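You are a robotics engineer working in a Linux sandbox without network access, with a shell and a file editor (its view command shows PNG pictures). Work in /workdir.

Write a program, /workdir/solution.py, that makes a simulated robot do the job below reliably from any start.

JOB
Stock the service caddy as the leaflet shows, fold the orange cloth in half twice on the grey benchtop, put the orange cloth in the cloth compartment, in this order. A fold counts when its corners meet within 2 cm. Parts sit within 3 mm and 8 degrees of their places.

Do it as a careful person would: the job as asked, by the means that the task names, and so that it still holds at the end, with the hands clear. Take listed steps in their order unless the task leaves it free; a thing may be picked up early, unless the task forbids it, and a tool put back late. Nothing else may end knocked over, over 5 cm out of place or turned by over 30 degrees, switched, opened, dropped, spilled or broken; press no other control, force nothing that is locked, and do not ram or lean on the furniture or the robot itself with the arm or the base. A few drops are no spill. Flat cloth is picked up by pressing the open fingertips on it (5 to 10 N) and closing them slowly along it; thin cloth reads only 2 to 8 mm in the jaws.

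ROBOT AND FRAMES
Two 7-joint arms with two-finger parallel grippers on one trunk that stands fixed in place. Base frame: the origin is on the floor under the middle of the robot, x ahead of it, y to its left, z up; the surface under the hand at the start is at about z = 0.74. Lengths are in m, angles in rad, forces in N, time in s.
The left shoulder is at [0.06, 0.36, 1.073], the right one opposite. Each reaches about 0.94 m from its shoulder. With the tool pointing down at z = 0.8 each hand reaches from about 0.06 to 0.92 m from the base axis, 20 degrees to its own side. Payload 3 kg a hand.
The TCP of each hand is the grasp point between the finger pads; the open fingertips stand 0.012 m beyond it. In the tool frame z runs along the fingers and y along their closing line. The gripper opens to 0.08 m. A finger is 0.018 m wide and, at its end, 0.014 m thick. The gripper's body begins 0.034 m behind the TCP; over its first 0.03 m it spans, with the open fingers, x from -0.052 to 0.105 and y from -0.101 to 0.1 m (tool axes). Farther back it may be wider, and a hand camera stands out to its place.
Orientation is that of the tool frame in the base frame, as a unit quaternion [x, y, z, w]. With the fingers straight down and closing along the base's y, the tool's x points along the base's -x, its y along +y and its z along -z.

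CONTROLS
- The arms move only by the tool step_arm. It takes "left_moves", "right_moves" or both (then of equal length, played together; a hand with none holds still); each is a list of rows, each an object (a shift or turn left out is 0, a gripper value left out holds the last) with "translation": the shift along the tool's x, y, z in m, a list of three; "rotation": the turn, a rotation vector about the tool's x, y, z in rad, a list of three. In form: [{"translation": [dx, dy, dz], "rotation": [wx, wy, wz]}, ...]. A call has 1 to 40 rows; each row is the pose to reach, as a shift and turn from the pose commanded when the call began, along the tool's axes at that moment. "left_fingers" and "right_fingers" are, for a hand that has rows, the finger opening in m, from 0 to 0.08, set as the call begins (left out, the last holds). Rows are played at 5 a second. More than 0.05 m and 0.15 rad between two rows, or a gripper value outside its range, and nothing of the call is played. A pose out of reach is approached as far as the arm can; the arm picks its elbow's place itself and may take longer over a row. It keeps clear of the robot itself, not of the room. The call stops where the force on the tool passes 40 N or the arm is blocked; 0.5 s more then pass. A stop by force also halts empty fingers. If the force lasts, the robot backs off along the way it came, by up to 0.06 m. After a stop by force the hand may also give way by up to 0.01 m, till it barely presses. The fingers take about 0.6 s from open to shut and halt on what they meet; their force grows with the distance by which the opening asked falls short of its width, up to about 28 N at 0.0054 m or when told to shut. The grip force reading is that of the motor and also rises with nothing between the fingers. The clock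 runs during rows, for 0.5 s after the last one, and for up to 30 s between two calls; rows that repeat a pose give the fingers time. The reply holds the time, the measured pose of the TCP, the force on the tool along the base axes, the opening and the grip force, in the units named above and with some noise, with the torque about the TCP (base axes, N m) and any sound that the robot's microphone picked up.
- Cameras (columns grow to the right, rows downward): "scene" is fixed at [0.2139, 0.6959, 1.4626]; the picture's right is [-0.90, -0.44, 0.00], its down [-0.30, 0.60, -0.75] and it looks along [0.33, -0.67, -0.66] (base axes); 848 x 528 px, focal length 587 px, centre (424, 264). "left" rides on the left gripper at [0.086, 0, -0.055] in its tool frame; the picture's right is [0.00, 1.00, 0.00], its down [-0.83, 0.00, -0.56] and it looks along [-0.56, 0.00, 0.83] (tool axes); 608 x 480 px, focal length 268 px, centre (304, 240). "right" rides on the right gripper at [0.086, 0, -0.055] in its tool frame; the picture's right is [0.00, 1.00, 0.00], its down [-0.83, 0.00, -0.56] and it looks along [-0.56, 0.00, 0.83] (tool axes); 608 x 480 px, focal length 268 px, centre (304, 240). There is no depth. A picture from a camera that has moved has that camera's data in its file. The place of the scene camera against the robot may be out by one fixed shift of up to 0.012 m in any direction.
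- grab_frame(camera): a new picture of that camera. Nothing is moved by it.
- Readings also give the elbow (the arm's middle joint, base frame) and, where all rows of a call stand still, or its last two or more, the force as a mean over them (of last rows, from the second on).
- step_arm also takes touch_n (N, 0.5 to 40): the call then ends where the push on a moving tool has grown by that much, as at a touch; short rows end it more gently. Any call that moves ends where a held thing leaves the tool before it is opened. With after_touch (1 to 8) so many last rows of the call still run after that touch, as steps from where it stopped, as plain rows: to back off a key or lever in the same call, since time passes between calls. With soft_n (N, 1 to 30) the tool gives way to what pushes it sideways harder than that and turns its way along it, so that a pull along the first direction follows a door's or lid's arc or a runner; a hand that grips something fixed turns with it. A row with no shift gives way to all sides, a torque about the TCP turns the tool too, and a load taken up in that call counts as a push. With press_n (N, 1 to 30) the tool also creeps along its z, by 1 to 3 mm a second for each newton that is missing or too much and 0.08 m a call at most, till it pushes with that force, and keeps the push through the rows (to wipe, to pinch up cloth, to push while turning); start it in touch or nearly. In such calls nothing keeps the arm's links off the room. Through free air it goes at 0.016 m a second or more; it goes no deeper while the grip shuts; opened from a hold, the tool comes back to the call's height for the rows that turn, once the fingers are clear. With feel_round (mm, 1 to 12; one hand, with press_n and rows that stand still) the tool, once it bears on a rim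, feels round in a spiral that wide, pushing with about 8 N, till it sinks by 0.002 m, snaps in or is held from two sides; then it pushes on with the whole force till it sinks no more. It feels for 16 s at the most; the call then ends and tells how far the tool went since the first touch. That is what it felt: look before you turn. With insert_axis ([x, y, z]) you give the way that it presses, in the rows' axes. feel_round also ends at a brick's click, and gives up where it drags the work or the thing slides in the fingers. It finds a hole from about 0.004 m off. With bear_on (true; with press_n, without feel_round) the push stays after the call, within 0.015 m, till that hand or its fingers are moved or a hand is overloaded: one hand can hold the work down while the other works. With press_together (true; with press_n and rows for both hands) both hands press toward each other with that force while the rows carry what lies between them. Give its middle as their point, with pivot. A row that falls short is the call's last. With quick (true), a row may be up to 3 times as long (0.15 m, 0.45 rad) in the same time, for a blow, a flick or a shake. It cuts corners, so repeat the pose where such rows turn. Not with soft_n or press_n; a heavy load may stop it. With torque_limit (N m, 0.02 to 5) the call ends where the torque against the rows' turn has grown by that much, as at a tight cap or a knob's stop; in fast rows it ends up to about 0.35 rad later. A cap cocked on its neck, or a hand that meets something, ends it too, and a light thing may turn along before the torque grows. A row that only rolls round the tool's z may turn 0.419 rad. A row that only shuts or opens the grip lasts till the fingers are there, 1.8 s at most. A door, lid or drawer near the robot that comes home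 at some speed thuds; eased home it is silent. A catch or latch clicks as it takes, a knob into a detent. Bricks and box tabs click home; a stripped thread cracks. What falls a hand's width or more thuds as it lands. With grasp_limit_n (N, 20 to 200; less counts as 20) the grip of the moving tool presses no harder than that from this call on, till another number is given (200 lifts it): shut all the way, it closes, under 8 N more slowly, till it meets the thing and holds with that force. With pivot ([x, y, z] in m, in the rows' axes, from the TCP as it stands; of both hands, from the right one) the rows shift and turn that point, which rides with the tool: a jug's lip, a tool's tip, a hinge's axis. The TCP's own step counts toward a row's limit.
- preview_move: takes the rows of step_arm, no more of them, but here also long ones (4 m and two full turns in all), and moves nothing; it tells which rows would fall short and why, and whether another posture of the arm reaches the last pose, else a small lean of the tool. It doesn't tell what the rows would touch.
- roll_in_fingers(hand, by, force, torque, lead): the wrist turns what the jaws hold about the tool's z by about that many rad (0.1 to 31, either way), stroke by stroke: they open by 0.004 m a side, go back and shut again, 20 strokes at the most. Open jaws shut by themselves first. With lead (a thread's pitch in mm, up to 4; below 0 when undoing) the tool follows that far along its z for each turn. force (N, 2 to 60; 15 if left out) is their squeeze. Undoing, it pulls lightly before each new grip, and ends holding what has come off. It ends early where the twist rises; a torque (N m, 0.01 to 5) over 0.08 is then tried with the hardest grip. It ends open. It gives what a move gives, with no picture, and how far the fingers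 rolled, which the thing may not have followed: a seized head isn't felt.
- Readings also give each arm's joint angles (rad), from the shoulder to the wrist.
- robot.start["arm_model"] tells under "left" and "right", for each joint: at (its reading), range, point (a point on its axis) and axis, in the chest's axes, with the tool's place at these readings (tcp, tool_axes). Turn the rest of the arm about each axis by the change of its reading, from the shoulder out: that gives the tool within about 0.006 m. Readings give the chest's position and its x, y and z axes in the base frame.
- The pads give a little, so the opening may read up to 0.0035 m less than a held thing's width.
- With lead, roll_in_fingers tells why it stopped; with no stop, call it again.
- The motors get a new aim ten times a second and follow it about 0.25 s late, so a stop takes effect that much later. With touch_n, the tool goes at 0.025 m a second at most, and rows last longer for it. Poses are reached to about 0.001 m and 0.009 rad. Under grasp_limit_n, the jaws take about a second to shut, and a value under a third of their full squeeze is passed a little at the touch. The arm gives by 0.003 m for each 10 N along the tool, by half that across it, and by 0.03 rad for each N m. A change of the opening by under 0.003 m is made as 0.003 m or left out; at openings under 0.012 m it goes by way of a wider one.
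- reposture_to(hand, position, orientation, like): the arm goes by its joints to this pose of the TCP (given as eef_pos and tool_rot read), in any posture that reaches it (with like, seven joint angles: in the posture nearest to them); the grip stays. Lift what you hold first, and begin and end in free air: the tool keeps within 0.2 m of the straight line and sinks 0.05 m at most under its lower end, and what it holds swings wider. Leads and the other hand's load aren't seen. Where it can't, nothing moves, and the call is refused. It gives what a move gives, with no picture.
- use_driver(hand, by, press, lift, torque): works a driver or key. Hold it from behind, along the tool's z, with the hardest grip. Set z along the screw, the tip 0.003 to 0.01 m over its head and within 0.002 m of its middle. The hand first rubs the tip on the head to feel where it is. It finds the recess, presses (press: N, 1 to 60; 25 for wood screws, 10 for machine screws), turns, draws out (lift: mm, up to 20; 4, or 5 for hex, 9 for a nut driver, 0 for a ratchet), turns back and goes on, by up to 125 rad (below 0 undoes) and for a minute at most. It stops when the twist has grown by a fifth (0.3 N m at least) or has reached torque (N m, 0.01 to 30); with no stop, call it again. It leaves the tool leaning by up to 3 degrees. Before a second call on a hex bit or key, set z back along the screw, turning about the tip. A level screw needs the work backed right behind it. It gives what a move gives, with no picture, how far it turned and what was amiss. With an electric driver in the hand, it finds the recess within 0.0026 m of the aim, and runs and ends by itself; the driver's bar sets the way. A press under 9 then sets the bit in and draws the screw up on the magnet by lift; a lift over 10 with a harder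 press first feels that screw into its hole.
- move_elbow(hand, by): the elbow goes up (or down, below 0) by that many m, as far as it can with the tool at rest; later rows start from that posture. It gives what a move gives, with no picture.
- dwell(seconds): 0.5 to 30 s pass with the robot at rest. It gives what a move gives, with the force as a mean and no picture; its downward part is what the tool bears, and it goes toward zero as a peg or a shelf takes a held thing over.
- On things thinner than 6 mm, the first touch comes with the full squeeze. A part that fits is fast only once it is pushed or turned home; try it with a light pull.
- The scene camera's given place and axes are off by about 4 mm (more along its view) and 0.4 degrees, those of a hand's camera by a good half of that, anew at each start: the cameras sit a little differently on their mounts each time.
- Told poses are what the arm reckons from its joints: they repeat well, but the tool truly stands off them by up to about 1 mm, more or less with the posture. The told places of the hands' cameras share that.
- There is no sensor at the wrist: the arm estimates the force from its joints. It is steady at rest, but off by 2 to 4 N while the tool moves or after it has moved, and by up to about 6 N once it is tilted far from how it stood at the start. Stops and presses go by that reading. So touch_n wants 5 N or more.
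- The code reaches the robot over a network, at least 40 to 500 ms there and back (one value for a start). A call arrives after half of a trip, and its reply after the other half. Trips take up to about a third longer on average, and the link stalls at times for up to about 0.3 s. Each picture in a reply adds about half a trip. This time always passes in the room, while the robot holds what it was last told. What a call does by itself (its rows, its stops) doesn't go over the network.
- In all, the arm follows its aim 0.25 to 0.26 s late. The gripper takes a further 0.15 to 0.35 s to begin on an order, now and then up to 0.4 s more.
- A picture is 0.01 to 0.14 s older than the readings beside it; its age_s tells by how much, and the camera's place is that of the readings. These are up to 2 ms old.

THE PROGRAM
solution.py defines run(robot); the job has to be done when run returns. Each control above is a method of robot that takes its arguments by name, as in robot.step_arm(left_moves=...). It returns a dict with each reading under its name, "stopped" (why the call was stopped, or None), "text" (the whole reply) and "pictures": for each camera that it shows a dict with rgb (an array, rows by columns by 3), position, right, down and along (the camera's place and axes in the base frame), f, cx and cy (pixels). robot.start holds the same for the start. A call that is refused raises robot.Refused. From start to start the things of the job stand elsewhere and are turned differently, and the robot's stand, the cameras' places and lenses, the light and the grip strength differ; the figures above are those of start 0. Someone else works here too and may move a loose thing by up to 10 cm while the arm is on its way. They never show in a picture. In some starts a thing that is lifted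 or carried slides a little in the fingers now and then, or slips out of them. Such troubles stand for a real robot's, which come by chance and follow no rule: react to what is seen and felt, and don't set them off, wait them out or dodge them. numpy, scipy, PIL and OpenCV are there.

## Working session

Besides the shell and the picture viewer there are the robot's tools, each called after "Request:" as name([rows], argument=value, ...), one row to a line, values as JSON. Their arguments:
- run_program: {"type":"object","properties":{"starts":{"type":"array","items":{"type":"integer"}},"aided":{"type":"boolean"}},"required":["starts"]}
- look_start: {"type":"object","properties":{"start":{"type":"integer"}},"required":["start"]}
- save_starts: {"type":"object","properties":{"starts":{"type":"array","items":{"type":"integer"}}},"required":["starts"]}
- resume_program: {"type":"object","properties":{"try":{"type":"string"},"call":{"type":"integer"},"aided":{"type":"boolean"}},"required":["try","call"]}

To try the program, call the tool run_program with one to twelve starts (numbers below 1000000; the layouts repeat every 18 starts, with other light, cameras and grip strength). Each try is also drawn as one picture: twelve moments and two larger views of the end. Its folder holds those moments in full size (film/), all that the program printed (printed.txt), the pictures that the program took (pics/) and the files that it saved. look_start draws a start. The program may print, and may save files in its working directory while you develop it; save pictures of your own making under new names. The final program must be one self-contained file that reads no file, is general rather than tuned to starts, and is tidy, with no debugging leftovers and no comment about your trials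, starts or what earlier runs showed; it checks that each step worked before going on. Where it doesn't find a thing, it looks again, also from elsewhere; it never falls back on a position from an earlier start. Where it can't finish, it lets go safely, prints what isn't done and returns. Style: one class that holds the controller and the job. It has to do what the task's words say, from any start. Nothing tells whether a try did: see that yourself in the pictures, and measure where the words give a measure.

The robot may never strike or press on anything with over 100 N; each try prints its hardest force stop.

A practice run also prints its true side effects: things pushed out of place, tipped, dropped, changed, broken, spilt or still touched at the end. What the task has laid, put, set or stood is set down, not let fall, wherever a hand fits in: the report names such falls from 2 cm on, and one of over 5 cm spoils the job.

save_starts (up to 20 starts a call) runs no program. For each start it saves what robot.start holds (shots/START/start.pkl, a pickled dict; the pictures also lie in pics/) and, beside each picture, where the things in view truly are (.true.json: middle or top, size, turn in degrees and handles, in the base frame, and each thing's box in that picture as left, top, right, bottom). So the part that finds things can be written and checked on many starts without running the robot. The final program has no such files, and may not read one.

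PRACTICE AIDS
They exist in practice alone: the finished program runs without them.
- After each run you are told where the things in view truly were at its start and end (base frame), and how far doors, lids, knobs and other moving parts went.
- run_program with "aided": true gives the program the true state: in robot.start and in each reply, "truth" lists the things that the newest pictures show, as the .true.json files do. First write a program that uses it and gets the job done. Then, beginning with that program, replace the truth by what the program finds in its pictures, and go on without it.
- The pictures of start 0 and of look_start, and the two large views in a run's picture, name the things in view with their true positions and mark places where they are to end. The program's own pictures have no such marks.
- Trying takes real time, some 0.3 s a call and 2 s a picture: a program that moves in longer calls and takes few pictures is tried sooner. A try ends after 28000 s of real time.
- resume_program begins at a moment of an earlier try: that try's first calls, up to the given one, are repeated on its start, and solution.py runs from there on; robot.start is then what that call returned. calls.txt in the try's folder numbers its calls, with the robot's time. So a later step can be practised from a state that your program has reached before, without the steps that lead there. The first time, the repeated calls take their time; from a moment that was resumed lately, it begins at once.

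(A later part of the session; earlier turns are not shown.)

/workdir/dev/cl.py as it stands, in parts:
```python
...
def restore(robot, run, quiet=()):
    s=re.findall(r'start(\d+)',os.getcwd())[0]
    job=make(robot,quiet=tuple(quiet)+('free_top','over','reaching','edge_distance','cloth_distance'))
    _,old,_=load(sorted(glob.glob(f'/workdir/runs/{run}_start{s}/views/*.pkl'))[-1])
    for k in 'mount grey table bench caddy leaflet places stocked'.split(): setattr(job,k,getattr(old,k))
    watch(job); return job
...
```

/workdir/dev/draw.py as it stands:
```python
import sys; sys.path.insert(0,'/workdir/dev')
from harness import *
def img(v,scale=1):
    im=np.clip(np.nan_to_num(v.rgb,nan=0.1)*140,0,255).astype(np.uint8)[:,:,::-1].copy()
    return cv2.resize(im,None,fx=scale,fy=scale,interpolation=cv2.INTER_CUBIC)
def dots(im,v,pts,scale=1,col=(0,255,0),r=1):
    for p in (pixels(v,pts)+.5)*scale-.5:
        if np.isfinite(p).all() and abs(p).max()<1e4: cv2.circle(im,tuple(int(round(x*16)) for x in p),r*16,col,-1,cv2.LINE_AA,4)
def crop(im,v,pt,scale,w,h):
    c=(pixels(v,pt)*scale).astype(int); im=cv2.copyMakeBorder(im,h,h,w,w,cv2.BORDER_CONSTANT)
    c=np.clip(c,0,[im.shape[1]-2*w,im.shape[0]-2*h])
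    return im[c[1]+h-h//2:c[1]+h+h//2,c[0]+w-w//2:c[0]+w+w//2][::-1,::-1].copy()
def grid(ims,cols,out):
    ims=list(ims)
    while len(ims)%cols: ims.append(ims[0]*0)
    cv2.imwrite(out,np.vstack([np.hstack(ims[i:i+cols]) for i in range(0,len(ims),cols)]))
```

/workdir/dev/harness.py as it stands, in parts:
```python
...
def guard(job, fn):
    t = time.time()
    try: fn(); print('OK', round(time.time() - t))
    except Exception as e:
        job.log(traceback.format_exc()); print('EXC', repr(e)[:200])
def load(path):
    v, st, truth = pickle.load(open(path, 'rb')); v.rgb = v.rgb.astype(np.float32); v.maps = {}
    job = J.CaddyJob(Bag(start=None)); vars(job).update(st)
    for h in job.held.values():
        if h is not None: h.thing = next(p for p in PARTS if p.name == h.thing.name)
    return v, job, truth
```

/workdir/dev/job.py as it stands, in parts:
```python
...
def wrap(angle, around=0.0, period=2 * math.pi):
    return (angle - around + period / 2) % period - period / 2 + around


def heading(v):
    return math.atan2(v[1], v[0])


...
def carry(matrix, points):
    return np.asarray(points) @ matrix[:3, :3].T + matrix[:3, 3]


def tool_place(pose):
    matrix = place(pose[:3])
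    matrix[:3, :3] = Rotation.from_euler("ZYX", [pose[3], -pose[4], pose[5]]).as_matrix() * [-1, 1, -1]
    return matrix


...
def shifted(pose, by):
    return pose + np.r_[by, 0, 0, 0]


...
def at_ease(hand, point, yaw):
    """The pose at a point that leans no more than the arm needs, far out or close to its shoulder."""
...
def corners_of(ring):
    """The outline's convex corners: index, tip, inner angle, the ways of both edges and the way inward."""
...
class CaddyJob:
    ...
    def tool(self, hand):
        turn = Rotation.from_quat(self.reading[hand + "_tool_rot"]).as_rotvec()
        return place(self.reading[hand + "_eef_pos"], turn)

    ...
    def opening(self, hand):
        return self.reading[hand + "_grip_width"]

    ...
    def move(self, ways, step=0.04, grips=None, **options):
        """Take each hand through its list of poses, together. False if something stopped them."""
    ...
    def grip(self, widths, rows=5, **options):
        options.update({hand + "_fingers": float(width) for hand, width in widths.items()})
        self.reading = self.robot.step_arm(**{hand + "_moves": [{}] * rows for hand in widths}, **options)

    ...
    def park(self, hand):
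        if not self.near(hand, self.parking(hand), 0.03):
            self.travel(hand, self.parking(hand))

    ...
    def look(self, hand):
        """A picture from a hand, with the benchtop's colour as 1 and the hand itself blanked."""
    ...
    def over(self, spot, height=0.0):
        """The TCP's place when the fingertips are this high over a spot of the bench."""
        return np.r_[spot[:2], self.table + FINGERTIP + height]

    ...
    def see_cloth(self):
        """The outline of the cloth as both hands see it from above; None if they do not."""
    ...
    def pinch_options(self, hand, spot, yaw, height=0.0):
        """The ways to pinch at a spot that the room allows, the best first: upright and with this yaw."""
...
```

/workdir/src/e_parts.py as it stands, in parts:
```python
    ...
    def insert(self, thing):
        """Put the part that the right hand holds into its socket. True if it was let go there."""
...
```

```bash
cd /workdir && sed -n 235,368p src/c_see.py; cat dev/harness.py dev/cl.py dev/cs.py
```

```text
    free = spread > 0
    pivot = place(matrix[:3, 3]) if axes is None else axes

    def moved(state):
        full = np.zeros(6)
        full[free] = state
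        return pivot @ place(full[:3], full[3:]) @ np.linalg.inv(pivot) @ matrix

    state, share = fit_edges(views, lambda s, view: (view.camera, moved(s)), outline, spread[free], reaches,
                             bright_inside)
    return moved(state), share


def distinct(scored, count, apart):
    """The best few of (score, place) pairs that lie apart from each other."""
    best = []
    for _, matrix in sorted(scored, key=lambda pair: -pair[0]):
        if len(best) < count and all(np.linalg.norm(matrix[:3, 3] - other[:3, 3]) > apart for other in best):
            best.append(matrix)
    return best


def sweep(views, feature, inside, outside, origins, yaws, count=1):
    """Among level places, those where the feature is highest inside as against outside."""
    scored = []
    images = [feature(view).astype(np.float32) for view in views]
    for yaw in yaws:
        turn = place((0, 0, 0), yaw)
        contrast = np.hstack([sample(image, pixels(view, carry(turn, inside) + origins[:, None]))
                              - sample(image, pixels(view, carry(turn, outside) + origins[:, None]))
                              for view, image in zip(views, images)])
        scores = np.nan_to_num(mean_seen(np.clip(contrast, -1, 1), 0.25), nan=-1)
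        scored += [(scores[i], place(origins[i], yaw)) for i in np.argsort(-scores)[:20 * count]]
    return distinct(scored, count, 0.025)


# ---------------------------------------------------------------- the cloth's outline

def traced(mask, origin, pitch):
    """The outline of the largest patch in a map, counter-clockwise, with a point every 2 mm."""
    rings = cv2.findContours(mask.astype(np.uint8), cv2.RETR_EXTERNAL, cv2.CHAIN_APPROX_NONE)[0]
    ring = max(rings, key=cv2.contourArea, default=np.zeros((0, 1, 2)))[:, 0, ::-1] * pitch + origin
    if len(ring) < 40:
        return None
    ring = gaussian_filter1d(ring[::1 if signed_area(ring) > 0 else -1], 1.5, axis=0, mode="wrap")
    length = np.r_[0, np.cumsum(np.linalg.norm(ring - np.roll(ring, -1, 0), axis=1))]
    marks = np.arange(0, length[-1], 0.002)
    return np.stack([np.interp(marks, length[:-1], values, period=length[-1]) for values in ring.T], 1)


def cross(a, b):
    return a[..., 0] * b[..., 1] - a[..., 1] * b[..., 0]


def signed_area(ring):
    return cross(ring, np.roll(ring, -1, 0)).sum() / 2


def stretch_of(ring, first, last):
    return ring[np.arange(first, last + 1) % len(ring)]


def line_through(points):
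    """The middle and direction of the line that fits the points, and their largest distance from it."""
    middle = points.mean(0)
    direction = np.linalg.svd(points - middle, full_matrices=False)[2][0]
    direction *= np.sign(direction @ (points[-1] - points[0]) + 1e-9)
    return middle, direction, np.abs(cross(points - middle, direction)).max()


def corners_of(ring):
    """The outline's convex corners: index, tip, inner angle, the ways of both edges and the way inward."""
    ahead, behind = [unit(np.roll(ring, -k, 0) - ring) for k in (12, -12)]
    angles = np.arctan2(cross(ahead, behind), (ahead * behind).sum(1)) % (2 * math.pi)
    found = []
    for i in np.flatnonzero((angles < 2.4) & (angles == minimum_filter1d(angles, 21, mode="wrap"))):
        _, ahead, _ = line_through(stretch_of(ring, i + 4, i + 22))
        _, behind, _ = line_through(stretch_of(ring, i - 22, i - 4)[::-1])
        found.append(Bag(index=i, tip=ring[i], ahead=ahead, behind=behind, inward=unit(ahead + behind),
                         angle=math.atan2(cross(ahead, behind), ahead @ behind) % (2 * math.pi)))
    return found


def straight_run(ring, corner, way):
    """How many points of the outline run straight on from a corner, forward (1) or backward (-1)."""
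    points = ring[(corner.index + way * np.arange(3, 170)) % len(ring)]
    return next((n for n in range(12, len(points)) if line_through(points[:n])[2] > 0.006), len(points)) + 2


def hems_of(ring):
    """Pairs of spots to pinch on what looks like one hem, from a corner on, each with a merit."""
    corners, found = [c for c in corners_of(ring) if 1.05 < c.angle < 1.95], []
    for a, b in itertools.permutations(corners, 2):
        points = stretch_of(ring, a.index, a.index + (b.index - a.index) % len(ring))
        bulge = np.abs(cross(points - a.tip, unit(b.tip - a.tip))).max()
        short = CLOTH_SIDE - 0.006 - np.linalg.norm(a.tip - b.tip)
        misfit = max(short / 0.04, -short / 0.015) + bulge / 0.04 + abs(a.angle - 1.55) + abs(b.angle - 1.55)
        found.append(Bag(holds=[corner_hold(a), corner_hold(b)], whole=True, merit=3 - misfit))
    for corner, way in itertools.product(corners, (1, -1)):
        run = straight_run(ring, corner, way)
        if 58 < run < 146:
            merit = 0.6 + min(run, 110) / 110 - 1.5 * abs(corner.angle - 1.55)
            found += [Bag(holds=[corner_hold(corner), rim_hold(ring, corner.index + way * count)], whole=False,
                          merit=merit - 0.002 * abs(count - 80)) for count in {min(run - 8, n) for n in (70, 85, 100)}]
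    return [hem for hem in found if hem.merit > 0.9]


def oblong_of(ring, short, long, tolerance):
    """The outline's four corners, counter-clockwise, if it is an oblong of about this size; else None."""
    box = cv2.boxPoints(cv2.minAreaRect(ring.astype(np.float32)))
    box = box[::1 if signed_area(box) > 0 else -1]
    tips = ring[(ring @ unit(unit(box - np.roll(box, 1, 0)) + unit(box - np.roll(box, -1, 0))).T).argmax(0)]
    sides = np.sort(np.linalg.norm(tips - np.roll(tips, 1, 0), axis=1))
    diagonals = np.linalg.norm(tips[:2] - tips[2:], axis=1)
    misses = np.r_[sides - [short, short, long, long], diagonals - math.hypot(short, long)]
    return tips if np.abs(misses).max() < tolerance and signed_area(ring) > 0.93 * signed_area(tips) else None


def corner_hold(corner):
    """Where to pinch a corner, and the heading across which the fingers close best."""
    return corner.tip + 0.016 * corner.inward, heading(corner.inward)


def rim_hold(ring, index):
    points = stretch_of(ring, index - 12, index + 12)
    chord = unit(points[-1] - points[0])
    return points[12] + 0.016 * chord[::-1] * [-1, 1], heading(chord)


def tips_of(ring):
    """Single spots to pinch, each with a merit: corners that are sharp and stick out come first."""
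    middle = ring.mean(0)
    return ([Bag(holds=[corner_hold(c)], merit=0.3 - 0.5 * max(0.0, c.angle - 1.6) + 3 * np.linalg.norm(c.tip - middle))
             for c in corners_of(ring)] + [Bag(holds=[rim_hold(ring, i)], merit=-0.5) for i in range(0, len(ring), 30)])
"""dev harness: logs calls, truth comparisons, and saves views"""
import sys, time, pickle, traceback, os, functools
import numpy as np
import job as J
from job import *
np.set_printoptions(precision=4, suppress=True, linewidth=200)
class Spy:
    def __init__(s, robot, log): s.r = robot; s.start = robot.start; s.Refused = robot.Refused; s.truth = {}; s.log = log; s.n = 0; s.t = 0; s.cap = 1e9; s.take(robot.start)
    def take(s, r):
        for t in r.get('truth') or []: s.truth[t['name']] = t
        s.t = r.get('t', s.t)
    def __getattr__(s, name):
        def f(**kw):
            if s.t > s.cap: raise TimeoutError('cap')
            r = getattr(s.r, name)(**kw); s.take(r); s.n += 1
            if name == 'step_arm':
                hs = [h for h in HANDS if h + '_moves' in kw]
                extra = {k: (round(v, 4) if isinstance(v, float) else v) for k, v in kw.items() if 'moves' not in k}
                s.log(f"  . {len(kw[hs[0] + '_moves'])}r", *[f"{h[0]}{r[h + '_eef_pos']} w{r[h + '_grip_width']} F{r[h + '_force']}" for h in hs], extra or '', ('STOP ' + r['stopped'].split('): ')[-1].replace('the force on the tool ', '')[:44]) if r['stopped'] else '', [f'{k[:30]}:{str(v)[:90]}' for k, v in r.items() if 'sound' in k or 'heard' in k or 'short' in k or 'out of reach' in k] or '')
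            return r
        return f
def short(v):
    if isinstance(v, np.ndarray):
        if v.shape == (4, 4): return f"[{v[:3, 3]} yaw {np.degrees(heading(v[:2, 0])):.1f} tilt {np.degrees(np.arccos(np.clip(v[2, 2], -1, 1))):.1f}]"
        return str(v.round(4).tolist()) if v.size <= 16 else f'arr{v.shape}'
    if isinstance(v, Bag):
        if hasattr(v, 'name'): return v.name.split()[0]
        if hasattr(v, 'rgb'): return 'view'
        return '{' + ' '.join(f'{k}={short(x)}' for k, x in vars(v).items()) + '}'
    if isinstance(v, (tuple, list)): return '(' + ', '.join(short(x) for x in v[:8]) + ')'
    if isinstance(v, dict): return '{' + ', '.join(f'{k}:{short(x)}' for k, x in v.items()) + '}'
    if isinstance(v, (float, np.floating)): return f'{v:.4f}'
    return 'fn' if callable(v) else str(v)
QUIET = set('tool pose opening rows move grip near room clearance parking park look in_sight standing bench_spots hover grasps still_held setting socket run cloth_spots colour_fit guesses locate travel let_go routes doubt note hold_point onward_grasps view_from approach free_top over upward edge_distance cloth_distance on_support pinch_options'.split())
def make(robot, quiet=()):
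    f = open('log.txt', 'w'); t0 = time.time()
    def log(*a): print(f'{spy.n:4d} {spy.t:6.1f}', *[short(x) if isinstance(x, Bag) else x for x in a], file=f, flush=True)
    spy = Spy(robot, log); job = J.CaddyJob(spy); job.log = log; job.spy = spy
    def wrapm(name):
        m = getattr(job, name)
        def g(*a, **k):
            if name in ('stock', 'pick', 'insert', 'set_aside', 'scan'): log('>>', name, *[short(x) for x in a])
            c = time.process_time(); r = m(*a, **k); c = time.process_time() - c
            x = ''
            th = a[0] if a and isinstance(a[0], Bag) and hasattr(a[0], 'name') else None
            if name == 'measure_held' and job.held[a[0]]:
                h = job.held[a[0]]; M = job.tool(a[0]) @ h.matrix; T = spy.truth.get(h.thing.name)
                x = f"inhand {h.matrix[:3, 3]} lean {h.matrix[0, 2]:.3f}" + (f" ERR {1000 * (carry(M, UP * h.thing.height / 2) - T['centre']).round(4)} ttilt {T['tilt']}" if T else '')
            if name in ('measure', 'inspect') and th.name in job.places:
                m_ = job.places[th.name]; T = spy.truth.get(th.name); x = short(m_) + (f" axis {m_[:3, 2].round(2)}" if lies(m_) else '')
                if T: x += f" ERR {1000 * (carry(m_, UP * th.height / 2) - T['centre']).round(4)} " + (f"ttilt {T['tilt']}" if lies(m_) or T['tilt'] > 3 else '' if th.round else f"{wrap(np.degrees(heading(m_[:2, 0])) + 90 - T['yaw'], 0, 180):.1f}")
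            if name == 'seated' and th.name in spy.truth:
                T = spy.truth[th.name]; x = f"TRUE off {1000 * (T['centre'] - carry(job.socket(th, job.caddy), UP * th.height / 2)).round(4)} yaw {T['yaw']} tilt {T['tilt']}"
            if name == 'calibrate': x = f"{1000 * job.mount[a[0]][:3, 3]} {1000 * Rotation.from_matrix(job.mount[a[0]][:3, :3]).as_rotvec()} caddy {short(job.caddy)}"
            if name == 'scan': x = {n.split()[0]: (('L' if lies(m_) else '') + str(round(1000 * np.linalg.norm(carry(m_, UP * .027)[:2] - spy.truth[n]['centre'][:2]))) if n in spy.truth else ('L' if lies(m_) else '') + str(m_[:2, 3].round(3))) for n, m_ in job.places.items() if n not in job.stocked}
            if name in ('pinch','hang','lay','release') and 'orange cloth' in spy.truth: x = 'OC ' + str(spy.truth['orange cloth']['own_corners'])
            log(name, *[short(v) for v in a if not (isinstance(v, Bag) and hasattr(v, 'rgb'))], '->', short(r), x, f'cpu {c:.1f}' if c > 1 else '')
            return r
        setattr(job, name, g)
    for name, v in vars(J.CaddyJob).items():
        if callable(v) and not name.startswith('_') and name not in QUIET and name not in quiet: wrapm(name)
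    for fn in ('refine',):
        orig = getattr(J, fn)
        def g(*a, orig=orig, **k):
            r = orig(*a, **k); os.environ.get('V') and log('    refine', short(r)); return r
        setattr(J, fn, g)
    look = job.look
    def lk(hand):
        v = look(hand)
        os.makedirs('views', exist_ok=True)
        st = {k: x for k, x in vars(job).items() if not callable(x) and k not in ("robot", "spy", "views")}
        st['reading'] = {k: x for k, x in job.reading.items() if k not in ('pictures', 'text')}
        pickle.dump((Bag(**{**vars(v), 'rgb': v.rgb.astype(np.float16)}), st, dict(spy.truth)), open(f'views/{spy.n:04d}.pkl', 'wb'))
        return v
    job.look = lk
    return job
def guard(job, fn):
    t = time.time()
    try: fn(); print('OK', round(time.time() - t))
    except Exception as e:
        job.log(traceback.format_exc()); print('EXC', repr(e)[:200])
def load(path):
    v, st, truth = pickle.load(open(path, 'rb')); v.rgb = v.rgb.astype(np.float32); v.maps = {}
    job = J.CaddyJob(Bag(start=None)); vars(job).update(st)
    for h in job.held.values():
        if h is not None: h.thing = next(p for p in PARTS if p.name == h.thing.name)
    return v, job, truth
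"""cloth dev helpers"""
import sys,glob,os,re; sys.path.insert(0,'/workdir/dev')
from draw import *
def restore(robot, run, quiet=()):
    s=re.findall(r'start(\d+)',os.getcwd())[0]
    job=make(robot,quiet=tuple(quiet)+('free_top','over','reaching','edge_distance','cloth_distance'))
    _,old,_=load(sorted(glob.glob(f'/workdir/runs/{run}_start{s}/views/*.pkl'))[-1])
    for k in 'mount grey table bench caddy leaflet places stocked'.split(): setattr(job,k,getattr(old,k))
    watch(job); return job
def ortho(job,views,T=None,ring=None,label=''):
    low,high=job.free_top(); pit=.0016
    xs=np.arange(low[0]+.44,low[0]-.06,-pit); ys=np.arange(high[1]+.03,low[1]-.05,-pit)[:420]
    sp=lattice(xs,ys,[job.table+.002]).reshape(len(xs),len(ys),3)
    a=np.array([sample(v.rgb,pixels(v,sp)) for v in views])
    k=0 if T is None or T['centre'][1]>(low[1]+high[1])/2 or len(a)==1 else 1
    im=np.where(np.isnan(a[k]),a[(k+1)%len(a)],a[k]); im=np.clip(np.nan_to_num(im)*150,0,255).astype(np.uint8)[:,:,::-1].copy()
    px=lambda p:(int(round((ys[0]-p[1])/pit)),int(round((xs[0]-p[0])/pit)))
    if ring is not None:
        for p in ring[::3]: cv2.circle(im,px(p),0,(255,0,0),-1)
        for c in corners_of(ring): cv2.putText(im,'%d'%np.degrees(c.angle),px(c.tip-.012*c.inward+[0,.012]),0,.35,(0,0,160),1)
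    if T:
        for i,p in enumerate(T['own_corners']): cv2.circle(im,px(p),3,[(0,255,0),(255,255,0),(255,0,255),(255,255,255)][i],-1 if p[2]<.7425 else 1)
        label+=' open %.2f'%T['lies_open']
    cv2.putText(im,label,(3,12),0,.4,(0,255,255),1)
    return cv2.resize(im,(400,300),interpolation=cv2.INTER_AREA)
def watch(job):
    see=job.see_cloth; os.makedirs('cloth',exist_ok=True)
    def g(*a,**k):
        ring=see(*a,**k); T=job.spy.truth.get('orange cloth'); job.T=T
        cv2.imwrite(f'cloth/{job.spy.n:04d}.png',ortho(job,job.views,T,ring,os.path.basename(os.getcwd())+f' {job.spy.n}'))
        pickle.dump((ring,T),open(f'cloth/{job.spy.n:04d}.pkl','wb'))
        if T: job.log('TRUE',T['own_corners'],T['lies_open'],T['top_z'])
        return ring
    job.see_cloth=g
if __name__=='__main__':
    rows=[[cv2.imread(p) for p in sorted(glob.glob(r+'/cloth/*.png'))] for g in sys.argv[3:] for r in sorted(glob.glob('/workdir/runs/'+g))]
    n=int(sys.argv[1]); sc=float(sys.argv[2]); out=[]
    for r in rows:
        out+=r+[np.zeros((300,400,3),np.uint8)]*(-len(r)%n)
    grid([cv2.resize(i,None,fx=sc,fy=sc,interpolation=cv2.INTER_AREA) for i in out],n,'/tmp/a.png')
"""cs.py glob: one line per run of the cloth rounds"""
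import sys,glob,re
for run in sorted(sum([glob.glob('/workdir/runs/'+g) for g in sys.argv[1:]],[])):
    ev=[];on=False
    for l in open(run+'/log.txt'):
        w=l.split()
        if 'STOCKED' in l: on=True
        if not on or len(w)<3: continue
        if w[2]=='TRUE': ev.append(f'|{w[0]}:{w[-2]}')
        elif w[2]=='PLAN': ev.append(('W' if 'whole=True' in l else 'H' if 'whole=False' in l else 'T')+re.search(r'merit=(\S+)',l).group(1)[:3])
        elif "press_n" in l and "fingers': 0.0}" in l: ev.append('w%.0f'%(1e4*float(re.search(r' w(\S+)',l).group(1)))+('!' if 'STOP' in l else ''))
        elif 'held thing left' in l: ev.append('SLIP')
        elif 'out of reach' in l: ev.append('SHORT')
        elif 'STOP' in l and 'changed by' not in l: ev.append('STOP')
        elif w[2] in('pinch','hang','lay') and '-> False' in l: ev.append('no'+w[2])
        elif w[2] in ('FLAT',) or w[2].startswith('#'): ev.append(' '.join(w[2:]))
    print(run.split('_')[-1],' '.join(ev))
```

```bash
cd /workdir && ls runs/015_start5 runs/015_start4; sed -n 195,215p runs/015_start5/calls.txt; cat runs/015_start5/printed.txt | tail -5; cat shots/5/pics/*scene.true.json | python -c "
import json,sys
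d=json.load(sys.stdin)
for t in (d if isinstance(d,list) else d.get('things',d)):
    if 'cloth' in str(t): print(t)
"
```

```text
runs/015_start4:
calls.txt
cloth
film
film.png
log.txt
pics
printed.txt
solution.py
views

runs/015_start5:
calls.txt
cloth
film
film.png
log.txt
pics
printed.txt
solution.py
views
195 389.4 s step_arm
196 390.8 s step_arm
197 392.9 s step_arm
198 399.0 s step_arm
199 404.7 s step_arm
200 406.6 s step_arm
201 408.3 s step_arm
202 412.8 s step_arm
203 412.9 s grab_frame
204 413.1 s grab_frame
205 417.2 s step_arm
206 419.1 s step_arm
207 420.5 s step_arm
208 426.4 s step_arm
209 428.7 s step_arm
210 430.1 s step_arm
211 433.1 s step_arm
212 433.2 s grab_frame
213 433.4 s grab_frame
214 437.1 s step_arm
215 438.9 s step_arm
EXC RuntimeError('the cloth could not be spread out')
{'name': 'orange cloth', 'centre': [0.389, -0.144, 0.761], 'corners': [[0.328, -0.163, 0.783], [0.344, -0.222, 0.741], [0.489, -0.13, 0.741], [0.392, -0.051, 0.747]], 'top_z': 0.822, 'own_corners': [[0.489, -0.13, 0.741], [0.423, -0.193, 0.741], [0.333, -0.155, 0.743], [0.438, -0.104, 0.76]], 'lies_open': 0.21, 'box': [415, 213, 517, 309]}
{'name': 'cloth compartment', 'top': [0.396, -0.403, 0.744], 'size': [0.192, 0.19], 'yaw': -90.0}
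```

```bash
cd /workdir && python dev/cs.py '015*' && python dev/cl.py 7 0.6 015_start5 015_start4 && awk '$1>=204 && $1<=222' runs/015_start5/log.txt | cut -c1-260
```

```text
start1 |232:0.24 T0.4 w20 |244:0.38 T0.7 w14 STOP nolay |257:0.5 H1.2 SHORT nopinch |263:0.5 H1.2 SHORT nopinch |269:0.5 H1.2 SHORT nopinch |275:0.5 H1.2 w46 w19 SHORT nohang |289:0.27 W1.4 w0 nopinch |298:0.27 W1.5 w0 nopinch |307:0.27 W1.6 w19 w0 nopinch |319:0.27 W1.3 w20 w0 nopinch |331:0.27 W1.2 w19 w18 |345:0.33 H1.1 w18 w18
start12 |146:0.24 T0.6 w0 nopinch |156:0.23 T0.5 w32 |168:0.34 T0.7 w20 |180:0.34 H1.3 w24 w12 |194:0.76 H1.4 w20 w0 nopinch SHORT |206:0.76 H1.4 SHORT nopinch |212:0.76 H1.5 SHORT nopinch |218:0.76 H1.5 w20 w0 nopinch |230:0.78 H1.4 STOP nopinch |236:0.78 H1.4 STOP nopinch |242:0.78 H1.4 w20 w0 nopinch SHORT |254:0.79 W1.9 SHORT nopinch
start16 |173:0.26 T0.5 w19 |185:0.42 H1.1 SHORT nopinch |191:0.42 H1.2 STOP nopinch |197:0.42 H1.1 STOP nopinch |203:0.42 H1.1 SHORT nopinch |209:0.42 H1.1 STOP nopinch |215:0.42 H1.2 SHORT nopinch |221:0.42 H1.1 SHORT nopinch |227:0.42 H1.1 STOP nopinch |233:0.42 H1.1 STOP nopinch |239:0.42 H1.1 STOP nopinch |245:0.42 H1.1 SHORT nopinch
start2 |176:0.23 T0.6 w0 nopinch |186:0.22 T0.5 w0 nopinch |196:0.23 T0.6 w20 |208:0.44 W1.4 w0 nopinch |217:0.45 W1.4 w0 nopinch |226:0.44 W1.3 w0 nopinch |235:0.44 H1.3 w0 nopinch |244:0.45 W1.2 w0 nopinch |253:0.45 H1.3 w0 nopinch |262:0.45 H1.1 w0 nopinch |271:0.45 H1.3 w18 w0 nopinch |283:0.45 W0.9 w0 nopinch
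start3 |202:0.16 T0.5 w0 nopinch |212:0.16 T0.5 w0 nopinch |222:0.16 T0.5 w0 nopinch |232:0.16 T0.5 w0 nopinch |242:0.16 T0.5 w0 nopinch |252:0.16 T0.3 w16 |264:0.36 H0.9 w21 w14 SLIP nohang |278:0.35 H1.1 w21 w0 nopinch |290:0.34 H1.2 STOP nopinch |296:0.34 H1.1 STOP nopinch |302:0.34 H1.2 w14 w18 |316:0.64 W2.1 w23 w16
start4 |167:0.25 T0.6 w18 |179:0.38 W1.5 w36 w14 |193:0.45 T0.7 w0 nopinch |203:0.46 T0.8 w18 |215:0.47 H1.3 w16 w0 nopinch |227:0.47 H1.0 w18 w24 |241:0.89 W2.1 STOP nopinch |247:0.89 W2.3 w0 nopinch |256:0.9 W2.5 w0 nopinch |265:0.89 W2.3 w20 w0 nopinch |277:0.9 W2.6 w19 w0 nopinch |289:0.9 W2.4 w10 w18 nohang
start5 |147:0.21 T0.5 w0 nopinch |157:0.22 T0.4 w28 |169:0.4 H1.2 w0 nopinch |178:0.41 H1.3 w16 w0 nopinch |190:0.42 H1.3 w16 w21 |204:0.76 W2.3 w0 nopinch |213:0.77 W2.5 w0 nopinch |222:0.79 W2.5 w0 nopinch |231:0.8 W2.5 w0 nopinch |240:0.79 W2.3 w0 nopinch |249:0.8 W2.8 w0 nopinch |258:0.79 W2.1 w0 nopinch
start9 |161:0.23 H0.9 SHORT nopinch |167:0.23 H1.0 SHORT nopinch |173:0.23 H0.9 SHORT nopinch |179:0.23 H0.9 SHORT nopinch |185:0.23 H0.9 SHORT nopinch |191:0.23 H0.9 SHORT nopinch |197:0.23 H1.0 SHORT nopinch |203:0.23 H1.0 SHORT nopinch |209:0.23 H0.9 SHORT nopinch |215:0.23 H0.9 w19 w54 SHORT nohang |229:0.22 T0.5 w19 |241:0.47 W2.1 w0 nopinch
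 204  412.8 see_cloth -> arr(503, 2)  
 204  412.8 TRUE [[0.507, 0.192, 0.741], [0.331, 0.088, 0.757], [0.287, -0.091, 0.742], [0.508, -0.084, 0.744]] 0.76 0.762
 204  412.8 PLAN {holds=(([0.4939, -0.0726], 2.4866), ([0.4944, 0.1774], -2.3238)) whole=True merit=2.3351 hands=(right, left)}
 205  417.2   . 12r l[0.494, 0.1779, 0.7817] w0.026 F[0.3, 0.5, 1.1] r[0.4931, -0.0721, 0.7821] w0.0258 F[0.1, 1.2, 0.7] {'right_fingers': 0.026, 'left_fingers': 0.026}  
 206  419.1   . 6r r[0.4942, -0.0724, 0.7559] w0.0258 F[2.7, -0.4, -0.4] {'touch_n': 10}  
 207  420.5   . 4r r[0.4946, -0.0719, 0.7534] w0.0258 F[-1.0, 0.2, 7.7] {'press_n': 7, 'right_fingers': 0.026}  
 208  426.4   . 2r r[0.4945, -0.0719, 0.7535] w0.0 F[2.2, 0.5, 6.7] {'press_n': 7, 'right_fingers': 0.0}  
 209  428.7   . 4r l[0.4931, 0.1775, 0.7813] w0.026 F[0.2, 0.7, 0.0] r[0.4945, -0.0717, 0.7538] w0.026 F[1.2, 2.0, 1.7] {'right_fingers': 0.026, 'left_fingers': 0.026}  
 210  430.1   . 4r l[0.4929, 0.1778, 0.8224] w0.026 F[1.5, 0.2, -0.3] r[0.4938, -0.0723, 0.8197] w0.026 F[1.9, 0.7, -0.7]   
 210  430.1 release (right, left) -> None OC [[0.508, 0.193, 0.741], [0.332, 0.087, 0.757], [0.295, -0.097, 0.742], [0.513, -0.092, 0.745]] 
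 210  430.1 pinch {right:[0.4939, -0.0726, 0.7524, -0.655, -0.0, 0.0], left:[0.4944, 0.1774, 0.7524, 0.8178, -0.0, 0.0]} -> False OC [[0.508, 0.193, 0.741], [0.332, 0.087, 0.757], [0.295, -0.097, 0.742], [0.513, -0.092, 0.745]] 
 211  433.1   . 11r l[0.4498, 0.1569, 1.0232] w0.026 F[1.6, -1.5, 0.6] r[0.4492, -0.1639, 1.0234] w0.026 F[1.8, -1.1, -1.6]   
 213  433.1 see_cloth -> arr(506, 2)  
 213  433.1 TRUE [[0.508, 0.193, 0.741], [0.332, 0.087, 0.757], [0.295, -0.097, 0.742], [0.513, -0.092, 0.745]] 0.77 0.762
 213  433.1 PLAN {holds=(([0.5, -0.0794], 2.4593), ([0.4957, 0.1777], -2.3355)) whole=True merit=2.5967 hands=(right, left)}
 214  437.1   . 12r l[0.495, 0.1779, 0.7828] w0.026 F[2.1, -0.2, 0.1] r[0.5004, -0.0816, 0.7813] w0.026 F[-0.4, -0.5, 0.1] {'right_fingers': 0.026, 'left_fingers': 0.026}  
 215  438.9   . 6r r[0.5002, -0.0792, 0.7554] w0.026 F[1.7, 0.2, 0.0] {'touch_n': 10}  
 216  440.4   . 4r r[0.5002, -0.0786, 0.7537] w0.026 F[2.4, -1.7, 7.8] {'press_n': 7, 'right_fingers': 0.026}  
 217  441.8   . 2r r[0.5004, -0.0783, 0.7537] w0.0 F[3.1, -0.9, 6.7] {'press_n': 7, 'right_fingers': 0.0}  
 218  444.1   . 4r l[0.4951, 0.1782, 0.7831] w0.026 F[2.0, 0.1, 0.0] r[0.5003, -0.0781, 0.7541] w0.026 F[0.3, -0.8, -0.1] {'right_fingers': 0.026, 'left_fingers': 0.026}  
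 219  445.6   . 4r l[0.4951, 0.1782, 0.8219] w0.026 F[1.4, 0.1, 0.5] r[0.4996, -0.0792, 0.8191] w0.026 F[2.1, 0.5, -1.2]   
 219  445.6 release (right, left) -> None OC [[0.509, 0.194, 0.741], [0.334, 0.085, 0.757], [0.298, -0.099, 0.742], [0.518, -0.092, 0.745]] 
 219  445.6 pinch {right:[0.5, -0.0794, 0.7524, -0.6822, -0.0, 0.0], left:[0.4957, 0.1777, 0.7524, 0.8061, -0.0, 0.0]} -> False OC [[0.509, 0.194, 0.741], [0.334, 0.085, 0.757], [0.298, -0.099, 0.742], [0.518, -0.092, 0.745]] 
 220  448.5   . 11r l[0.4489, 0.1565, 1.0236] w0.026 F[1.9, -0.7, 1.5] r[0.4495, -0.1642, 1.023] w0.026 F[1.3, -0.6, -0.7]   
 222  448.5 see_cloth -> arr(508, 2)  
 222  448.5 TRUE [[0.509, 0.194, 0.741], [0.334, 0.085, 0.757], [0.298, -0.099, 0.742], [0.518, -0.092, 0.745]] 0.79 0.762
 222  448.5 PLAN {holds=(([0.5047, -0.0795], 2.4634), ([0.4965, 0.1796], -2.3272)) whole=True merit=2.5447 hands=(right, left)}
```

View /tmp/a.png

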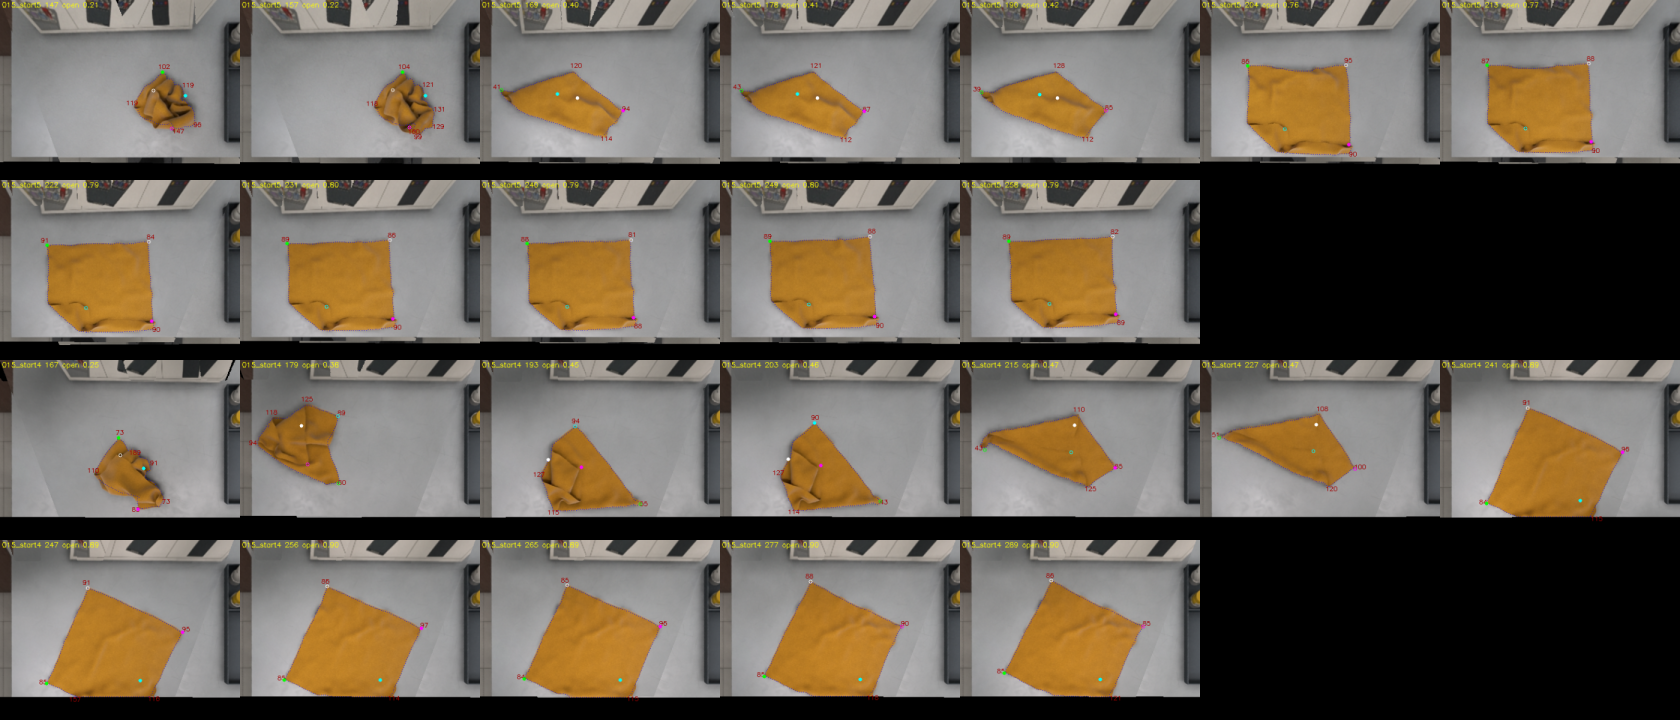

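```bash
cd /workdir && grep -n "grasp_limit" src/*.py; grep -h "press_n" runs/015_start*/log.txt | awk '{t=$2; if ($0 ~ /fingers.: 0.0}/) printf "%.1f:%s ", t-p, $8; p=t}' | fold -w 200; echo; grep -h "press_n" runs/013_start*/log.txt | awk '{t=$2; if ($0 ~ /fingers.: 0(.0)?}/) printf "%.1f:%s ", t-p, $8; p=t}' | fold -w 200 | head -8
cat > solution.py <<'EOF'
import sys
sys.path.insert(0, '/workdir/dev')
from cl import *
def run(robot):
    job = restore(robot,'015',quiet=('lead','pinch_poses','take_cloth')); job.spy.cap=1200
    def trial(hand, k, style):
        ring=job.see_cloth(); T=job.T; tc=np.array(T['own_corners'][k][:2])
        c=min(corners_of(ring),key=lambda c:np.linalg.norm(c.tip-tc))
        name,op,inset,mode=style
        if name=='across': spot,yaw=c.tip+inset*c.inward,heading(c.inward)
        if name=='along': spot,yaw=c.tip+inset*c.inward,heading(c.inward)+math.pi/2
        if name=='hem':
            a,b=(c.ahead,c.behind) if abs(c.ahead[1])>abs(c.behind[1]) else (c.behind,c.ahead)
            spot,yaw=c.tip+inset*a+0.008*b,heading(b)
        pose=job.pinch_options(hand,spot,yaw)[0].pose
        job.park(OTHER[hand])
        job.move({hand:[at_ease(hand,job.over(pose,.18),pose[3]),shifted(pose,UP*.02)]},grips={hand:op})
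        job.move({hand:[shifted(pose,UP*.003)]},step=.005,touch_n=10)
        job.grip({hand:op},4,press_n=7)
        if mode=='steps':
            for w in np.arange(op-.008,.011,-.008): job.grip({hand:w},2,press_n=7)
        job.grip({hand:0},2,press_n=7); txt=job.reading['text']; w=job.opening(hand)
        if style is styles[0]: job.log(txt)
        job.move({hand:[shifted(pose,UP*.03)]},step=.01)
        v=job.look(hand); cv2.imwrite(f'cloth/h{job.spy.n:04d}.jpg',np.clip(np.nan_to_num(v.rgb)*150,0,255)[200:430,180:430,::-1])
        oc=np.array(job.spy.truth['orange cloth']['own_corners'][k])
        job.log('#',style,hand,'yawerr %.2f'%wrap(pose[3]-yaw,0,math.pi),'w',w,job.opening(hand),'corner in tool',carry(np.linalg.inv(job.tool(hand)),oc).round(3),'was',carry(np.linalg.inv(tool_place(pose)),np.r_[tc,.741]).round(3))
        job.move({hand:[shifted(pose,UP*.003)]},step=.01)
        job.grip({hand:op},4)
        job.move({hand:[shifted(pose,UP*.06)]},step=.02)
    styles=[('across',.04,.012,''),('across',.04,.025,''),('along',.04,.025,''),('hem',.04,.03,''),('across',.026,.016,'steps'),('along',.06,.02,''),('across',.05,.03,'steps')]
    def go():
        for s in styles:
            trial('right',3,s); trial('left',0,s)
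        job.see_cloth()
    guard(job, go)
EOF
```

```text
4.0:w0.002 2.0:w0.0014 1.4:w0.0046 1.9:w0.0019 1.8:w0.0 5.8:w0.0 2.0:w0.0019 5.7:w0.0 2.2:w0.002 1.6:w0.0 1.4:w0.0019 1.6:w0.0018 1.8:w0.0018 1.4:w0.0018 2.1:w0.0 2.1:w0.0032 2.1:w0.002 5.9:w0.0024 2.
1:w0.0012 2.2:w0.002 5.8:w0.0 1.5:w0.002 5.8:w0.0 1.8:w0.002 2.5:w0.0 2.0:w0.0019 6.0:w0.0 5.9:w0.0 1.5:w0.002 5.9:w0.0 1.5:w0.0 1.5:w0.0 2.3:w0.0 2.3:w0.0 1.7:w0.0 5.9:w0.0 5.3:w0.0018 5.9:w0.0 5.9:w
0.0 5.9:w0.0067 2.0:w0.0 1.9:w0.0 5.9:w0.0 5.9:w0.0 5.9:w0.0 1.5:w0.0016 2.1:w0.0021 1.9:w0.0014 2.1:w0.0021 5.9:w0.0 1.9:w0.0014 1.9:w0.0018 1.5:w0.0023 1.9:w0.0016 2.0:w0.0018 5.7:w0.0036 1.9:w0.001
4 5.8:w0.0 3.4:w0.0018 1.4:w0.0016 5.8:w0.0 1.8:w0.0018 5.8:w0.0024 5.8:w0.0 1.4:w0.0 1.5:w0.002 5.7:w0.0 1.9:w0.0019 5.7:w0.0 5.7:w0.001 1.8:w0.0018 5.9:w0.0 5.9:w0.0028 1.4:w0.0 2.0:w0.0016 2.1:w0.0
 2.2:w0.0016 2.1:w0.0021 5.9:w0.0 1.4:w0.0 1.4:w0.0 2.2:w0.0 1.4:w0.0 5.9:w0.0 5.9:w0.0 2.0:w0.0019 6.1:w0.0054 2.6:w0.0019 6.1:w0.0 
1730.7:w0.0018 43.9:w0.0031 39.5:w0.0023 -1512.4:w0.0017 35.2:w0.0028 6.1:w0.002 27.5:w0.0 6.2:w0.0017 17.7:w0.0 19.6:w0.0095 36.7:w0.0022 4.8:w0.007 17.7:w0.002 6.3:w0.002 27.6:w0.0031 41.3:w0.0022 -
187.3:w0.0031 34.2:w0.0019 38.1:w0.0019 5.1:w0.0208 -41.3:w0.0022 39.1:w0.0019 10.9:w0.0033 35.0:w0.0022 7.1:w0.0 22.3:w0.0044 41.9:w0.0041 39.3:w0.0022 37.1:w0.0022 32.0:w0.0022 10.8:w0.0041 33.2:w0.
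0019 7.0:w0.0015 -382.6:w0.0022 36.7:w0.0035 4.2:w0.0015 36.7:w0.0 7.1:w0.0 16.2:w0.0 11.0:w0.0 15.5:w0.0215 21.5:w0.0 -115.1:w0.003 38.5:w0.0012 6.4:w0.0018 31.1:w0.0023 35.5:w0.0035 40.7:w0.0074 38.
8:w0.0064 36.5:w0.009 37.2:w0.0035 43.6:w0.0025 -372.9:w0.0039 32.5:w0.002 29.9:w0.002 10.0:w0.0027 134.0:w0.0026 38.9:w0.0078 39.2:w0.0029 44.3:w0.0022 40.3:w0.0035 5.3:w0.0021 29.9:w0.0021 11.0:w0.0
022 37.5:w0.0018 8.7:w0.0 16.5:w0.0018 6.8:w0.0021 35.7:w0.0019 7.0:w0.0019 
```

Request:
resume_program(try="015_start5", call=204, aided=true)

```text
start 5: the program ran to its end; ended at 786 s after 195 calls; force stops 0; side effects: none; picture: runs/016_start5/film.png
truly, at the start (base frame, m): white cleaner bottle middle [0.373, 0.054, 0.776], turned 152.0 degrees; black battery pack middle [0.698, 0.254, 0.769], turned 89.0 degrees; green screw tube middle [0.532, 0.179, 0.769], turned 71.0 degrees; brown oil bottle middle [0.423, 0.228, 0.77], turned -49.0 degrees; yellow grease pot middle [0.301, 0.086, 0.76], turned -54.0 degrees; purple fuse box middle [0.304, 0.007, 0.76], turned -100.0 degrees; blue servo tester middle [0.498, 0.258, 0.767], turned 123.0 degrees; red horn box middle [0.452, 0.111, 0.761], turned -155.0 degrees; orange cloth middle [0.389, -0.144, 0.761], its own corners [[0.489, -0.13, 0.741], [0.423, -0.193, 0.741], [0.333, -0.155, 0.743], [0.438, -0.104, 0.76]], 21% lying open; grey benchtop top [0.543, -0.125, 0.74], turned -90.0 degrees; cloth compartment top [0.396, -0.403, 0.744], turned -90.0 degrees; service caddy leaflet middle [0.698, 0.0, 0.873], turned -88.0 degrees; service caddy middle [0.455, -0.403, 0.752], turned -90.0 degrees
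truly, at the end (base frame, m): white cleaner bottle middle [0.583, -0.333, 0.78], turned -149.0 degrees; black battery pack middle [0.583, -0.379, 0.773], turned 90.0 degrees; green screw tube middle [0.583, -0.427, 0.773], turned 132.0 degrees; brown oil bottle middle [0.583, -0.474, 0.774], turned 6.0 degrees; yellow grease pot middle [0.521, -0.333, 0.764], turned -46.0 degrees; purple fuse box middle [0.521, -0.379, 0.764], turned -90.0 degrees; blue servo tester middle [0.522, -0.427, 0.771], turned 90.0 degrees; red horn box middle [0.521, -0.474, 0.765], turned -90.0 degrees; orange cloth middle [0.423, 0.049, 0.744], its own corners [[0.544, 0.187, 0.768], [0.382, 0.087, 0.757], [0.342, -0.091, 0.745], [0.551, -0.062, 0.741]], 72% lying open; grey benchtop top [0.543, -0.125, 0.74], turned -90.0 degrees; cloth compartment top [0.396, -0.403, 0.744], turned -90.0 degrees; service caddy leaflet middle [0.698, 0.0, 0.873], turned -88.0 degrees; service caddy middle [0.455, -0.403, 0.752], turned -90.0 degrees
[ WARN:0@533.295] global loadsave.cpp:1063 imwrite_ Unsupported depth image for selected encoder is fallbacked to CV_8U.
OK 813
```

```bash
cd /workdir && grep '#' runs/016_start5/log.txt | cut -c1-220; grep -A14 -m1 ' t: ' runs/016_start5/log.txt | cut -c1-400 | head -40; python - <<'EOF'
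import sys; sys.path.insert(0,'dev')
from draw import *
import glob
a=[cv2.imread(p) for p in sorted(glob.glob('runs/016_start5/cloth/h*.jpg'))]
b=[cv2.resize(cv2.imread(p),(250,230)) for p in sorted(glob.glob('runs/016_start5/cloth/0*.png'))][1:]
grid(a+b,7,'/tmp/a.png')
EOF
```

```text
  10  430.5 # ('across', 0.04, 0.012, '') right yawerr 0.00 w 0.0007 0.0002 corner in tool [-0.024  0.003  0.031] was [-0.014 -0.     0.011]
  23  456.6 # ('across', 0.04, 0.012, '') left yawerr 0.00 w 0.0023 0.0023 corner in tool [-0.016  0.001  0.006] was [-0.015  0.001  0.011]
  36  483.5 # ('across', 0.04, 0.025, '') right yawerr 0.00 w 0.0023 0.0023 corner in tool [-0.018 -0.002 -0.007] was [-0.028 -0.001  0.011]
  49  510.4 # ('across', 0.04, 0.025, '') left yawerr 0.00 w 0.0023 0.0023 corner in tool [-0.026  0.001 -0.003] was [-0.026  0.001  0.011]
  62  531.8 # ('along', 0.04, 0.025, '') right yawerr 0.00 w 0.0018 0.0018 corner in tool [ 0.003 -0.007  0.021] was [ 0.002 -0.027  0.011]
  75  556.3 # ('along', 0.04, 0.025, '') left yawerr 0.00 w 0.0018 0.0 corner in tool [-0.001  0.029  0.035] was [0.002 0.023 0.011]
  88  580.8 # ('hem', 0.04, 0.03, '') right yawerr 0.00 w 0.0023 0.0023 corner in tool [ 0.013 -0.008  0.021] was [ 0.008 -0.03   0.011]
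 101  606.5 # ('hem', 0.04, 0.03, '') left yawerr 0.00 w 0.0023 0.0023 corner in tool [-0.003  0.009  0.024] was [-0.002  0.03   0.011]
 115  634.9 # ('across', 0.026, 0.016, 'steps') right yawerr 0.00 w 0.0 0.0 corner in tool [-0.146 -0.163  0.039] was [-0.147 -0.163  0.011]
 129  657.1 # ('across', 0.026, 0.016, 'steps') left yawerr 0.00 w 0.0016 0.0016 corner in tool [-0.021 -0.002  0.02 ] was [-0.016  0.002  0.011]
 142  685.8 # ('along', 0.06, 0.02, '') right yawerr -0.00 w 0.0028 0.0025 corner in tool [ 0.162 -0.132  0.039] was [ 0.164 -0.148  0.011]
 155  712.4 # ('along', 0.06, 0.02, '') left yawerr 0.00 w 0.0018 0.0018 corner in tool [ 0.003 -0.    -0.006] was [0.001 0.019 0.011]
 172  744.9 # ('across', 0.05, 0.03, 'steps') right yawerr 0.00 w 0.0021 0.0021 corner in tool [-0.129 -0.149  0.039] was [-0.139 -0.157  0.011]
 189  777.6 # ('across', 0.05, 0.03, 'steps') left yawerr 0.00 w 0.0023 0.0023 corner in tool [-0.012 -0.    -0.009] was [-0.026  0.002  0.011]
   8  429.5 t: 429.5
left_eef_pos: [0.3794, 0.47, 1.001]
left_tool_rot: [-0.002, 1.0, -0.002, -0.004]
left_force: [0.8, 0.3, -0.6]
left_mean force: [0.8, 0.32, -0.56]
left_ft_torque: [0.0, -0.07, -0.02]
left_grip_width: 0.026
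left_finger_force: 0.1
left_joint angles: [-2.395, 1.072, 2.1, 2.735, -0.899, 1.309, 0.386]
left_elbow: [-0.081, 0.5871, 1.261]
right_eef_pos: [0.4981, -0.0758, 0.7535]
right_tool_rot: [0.324, 0.946, 0.003, -0.002]
right_force: [0.0, 0.2, 9.5]
right_mean force: [0.46, 0.12, 8.47]
right_ft_torque: [-0.29, 0.11, 0.05]
```

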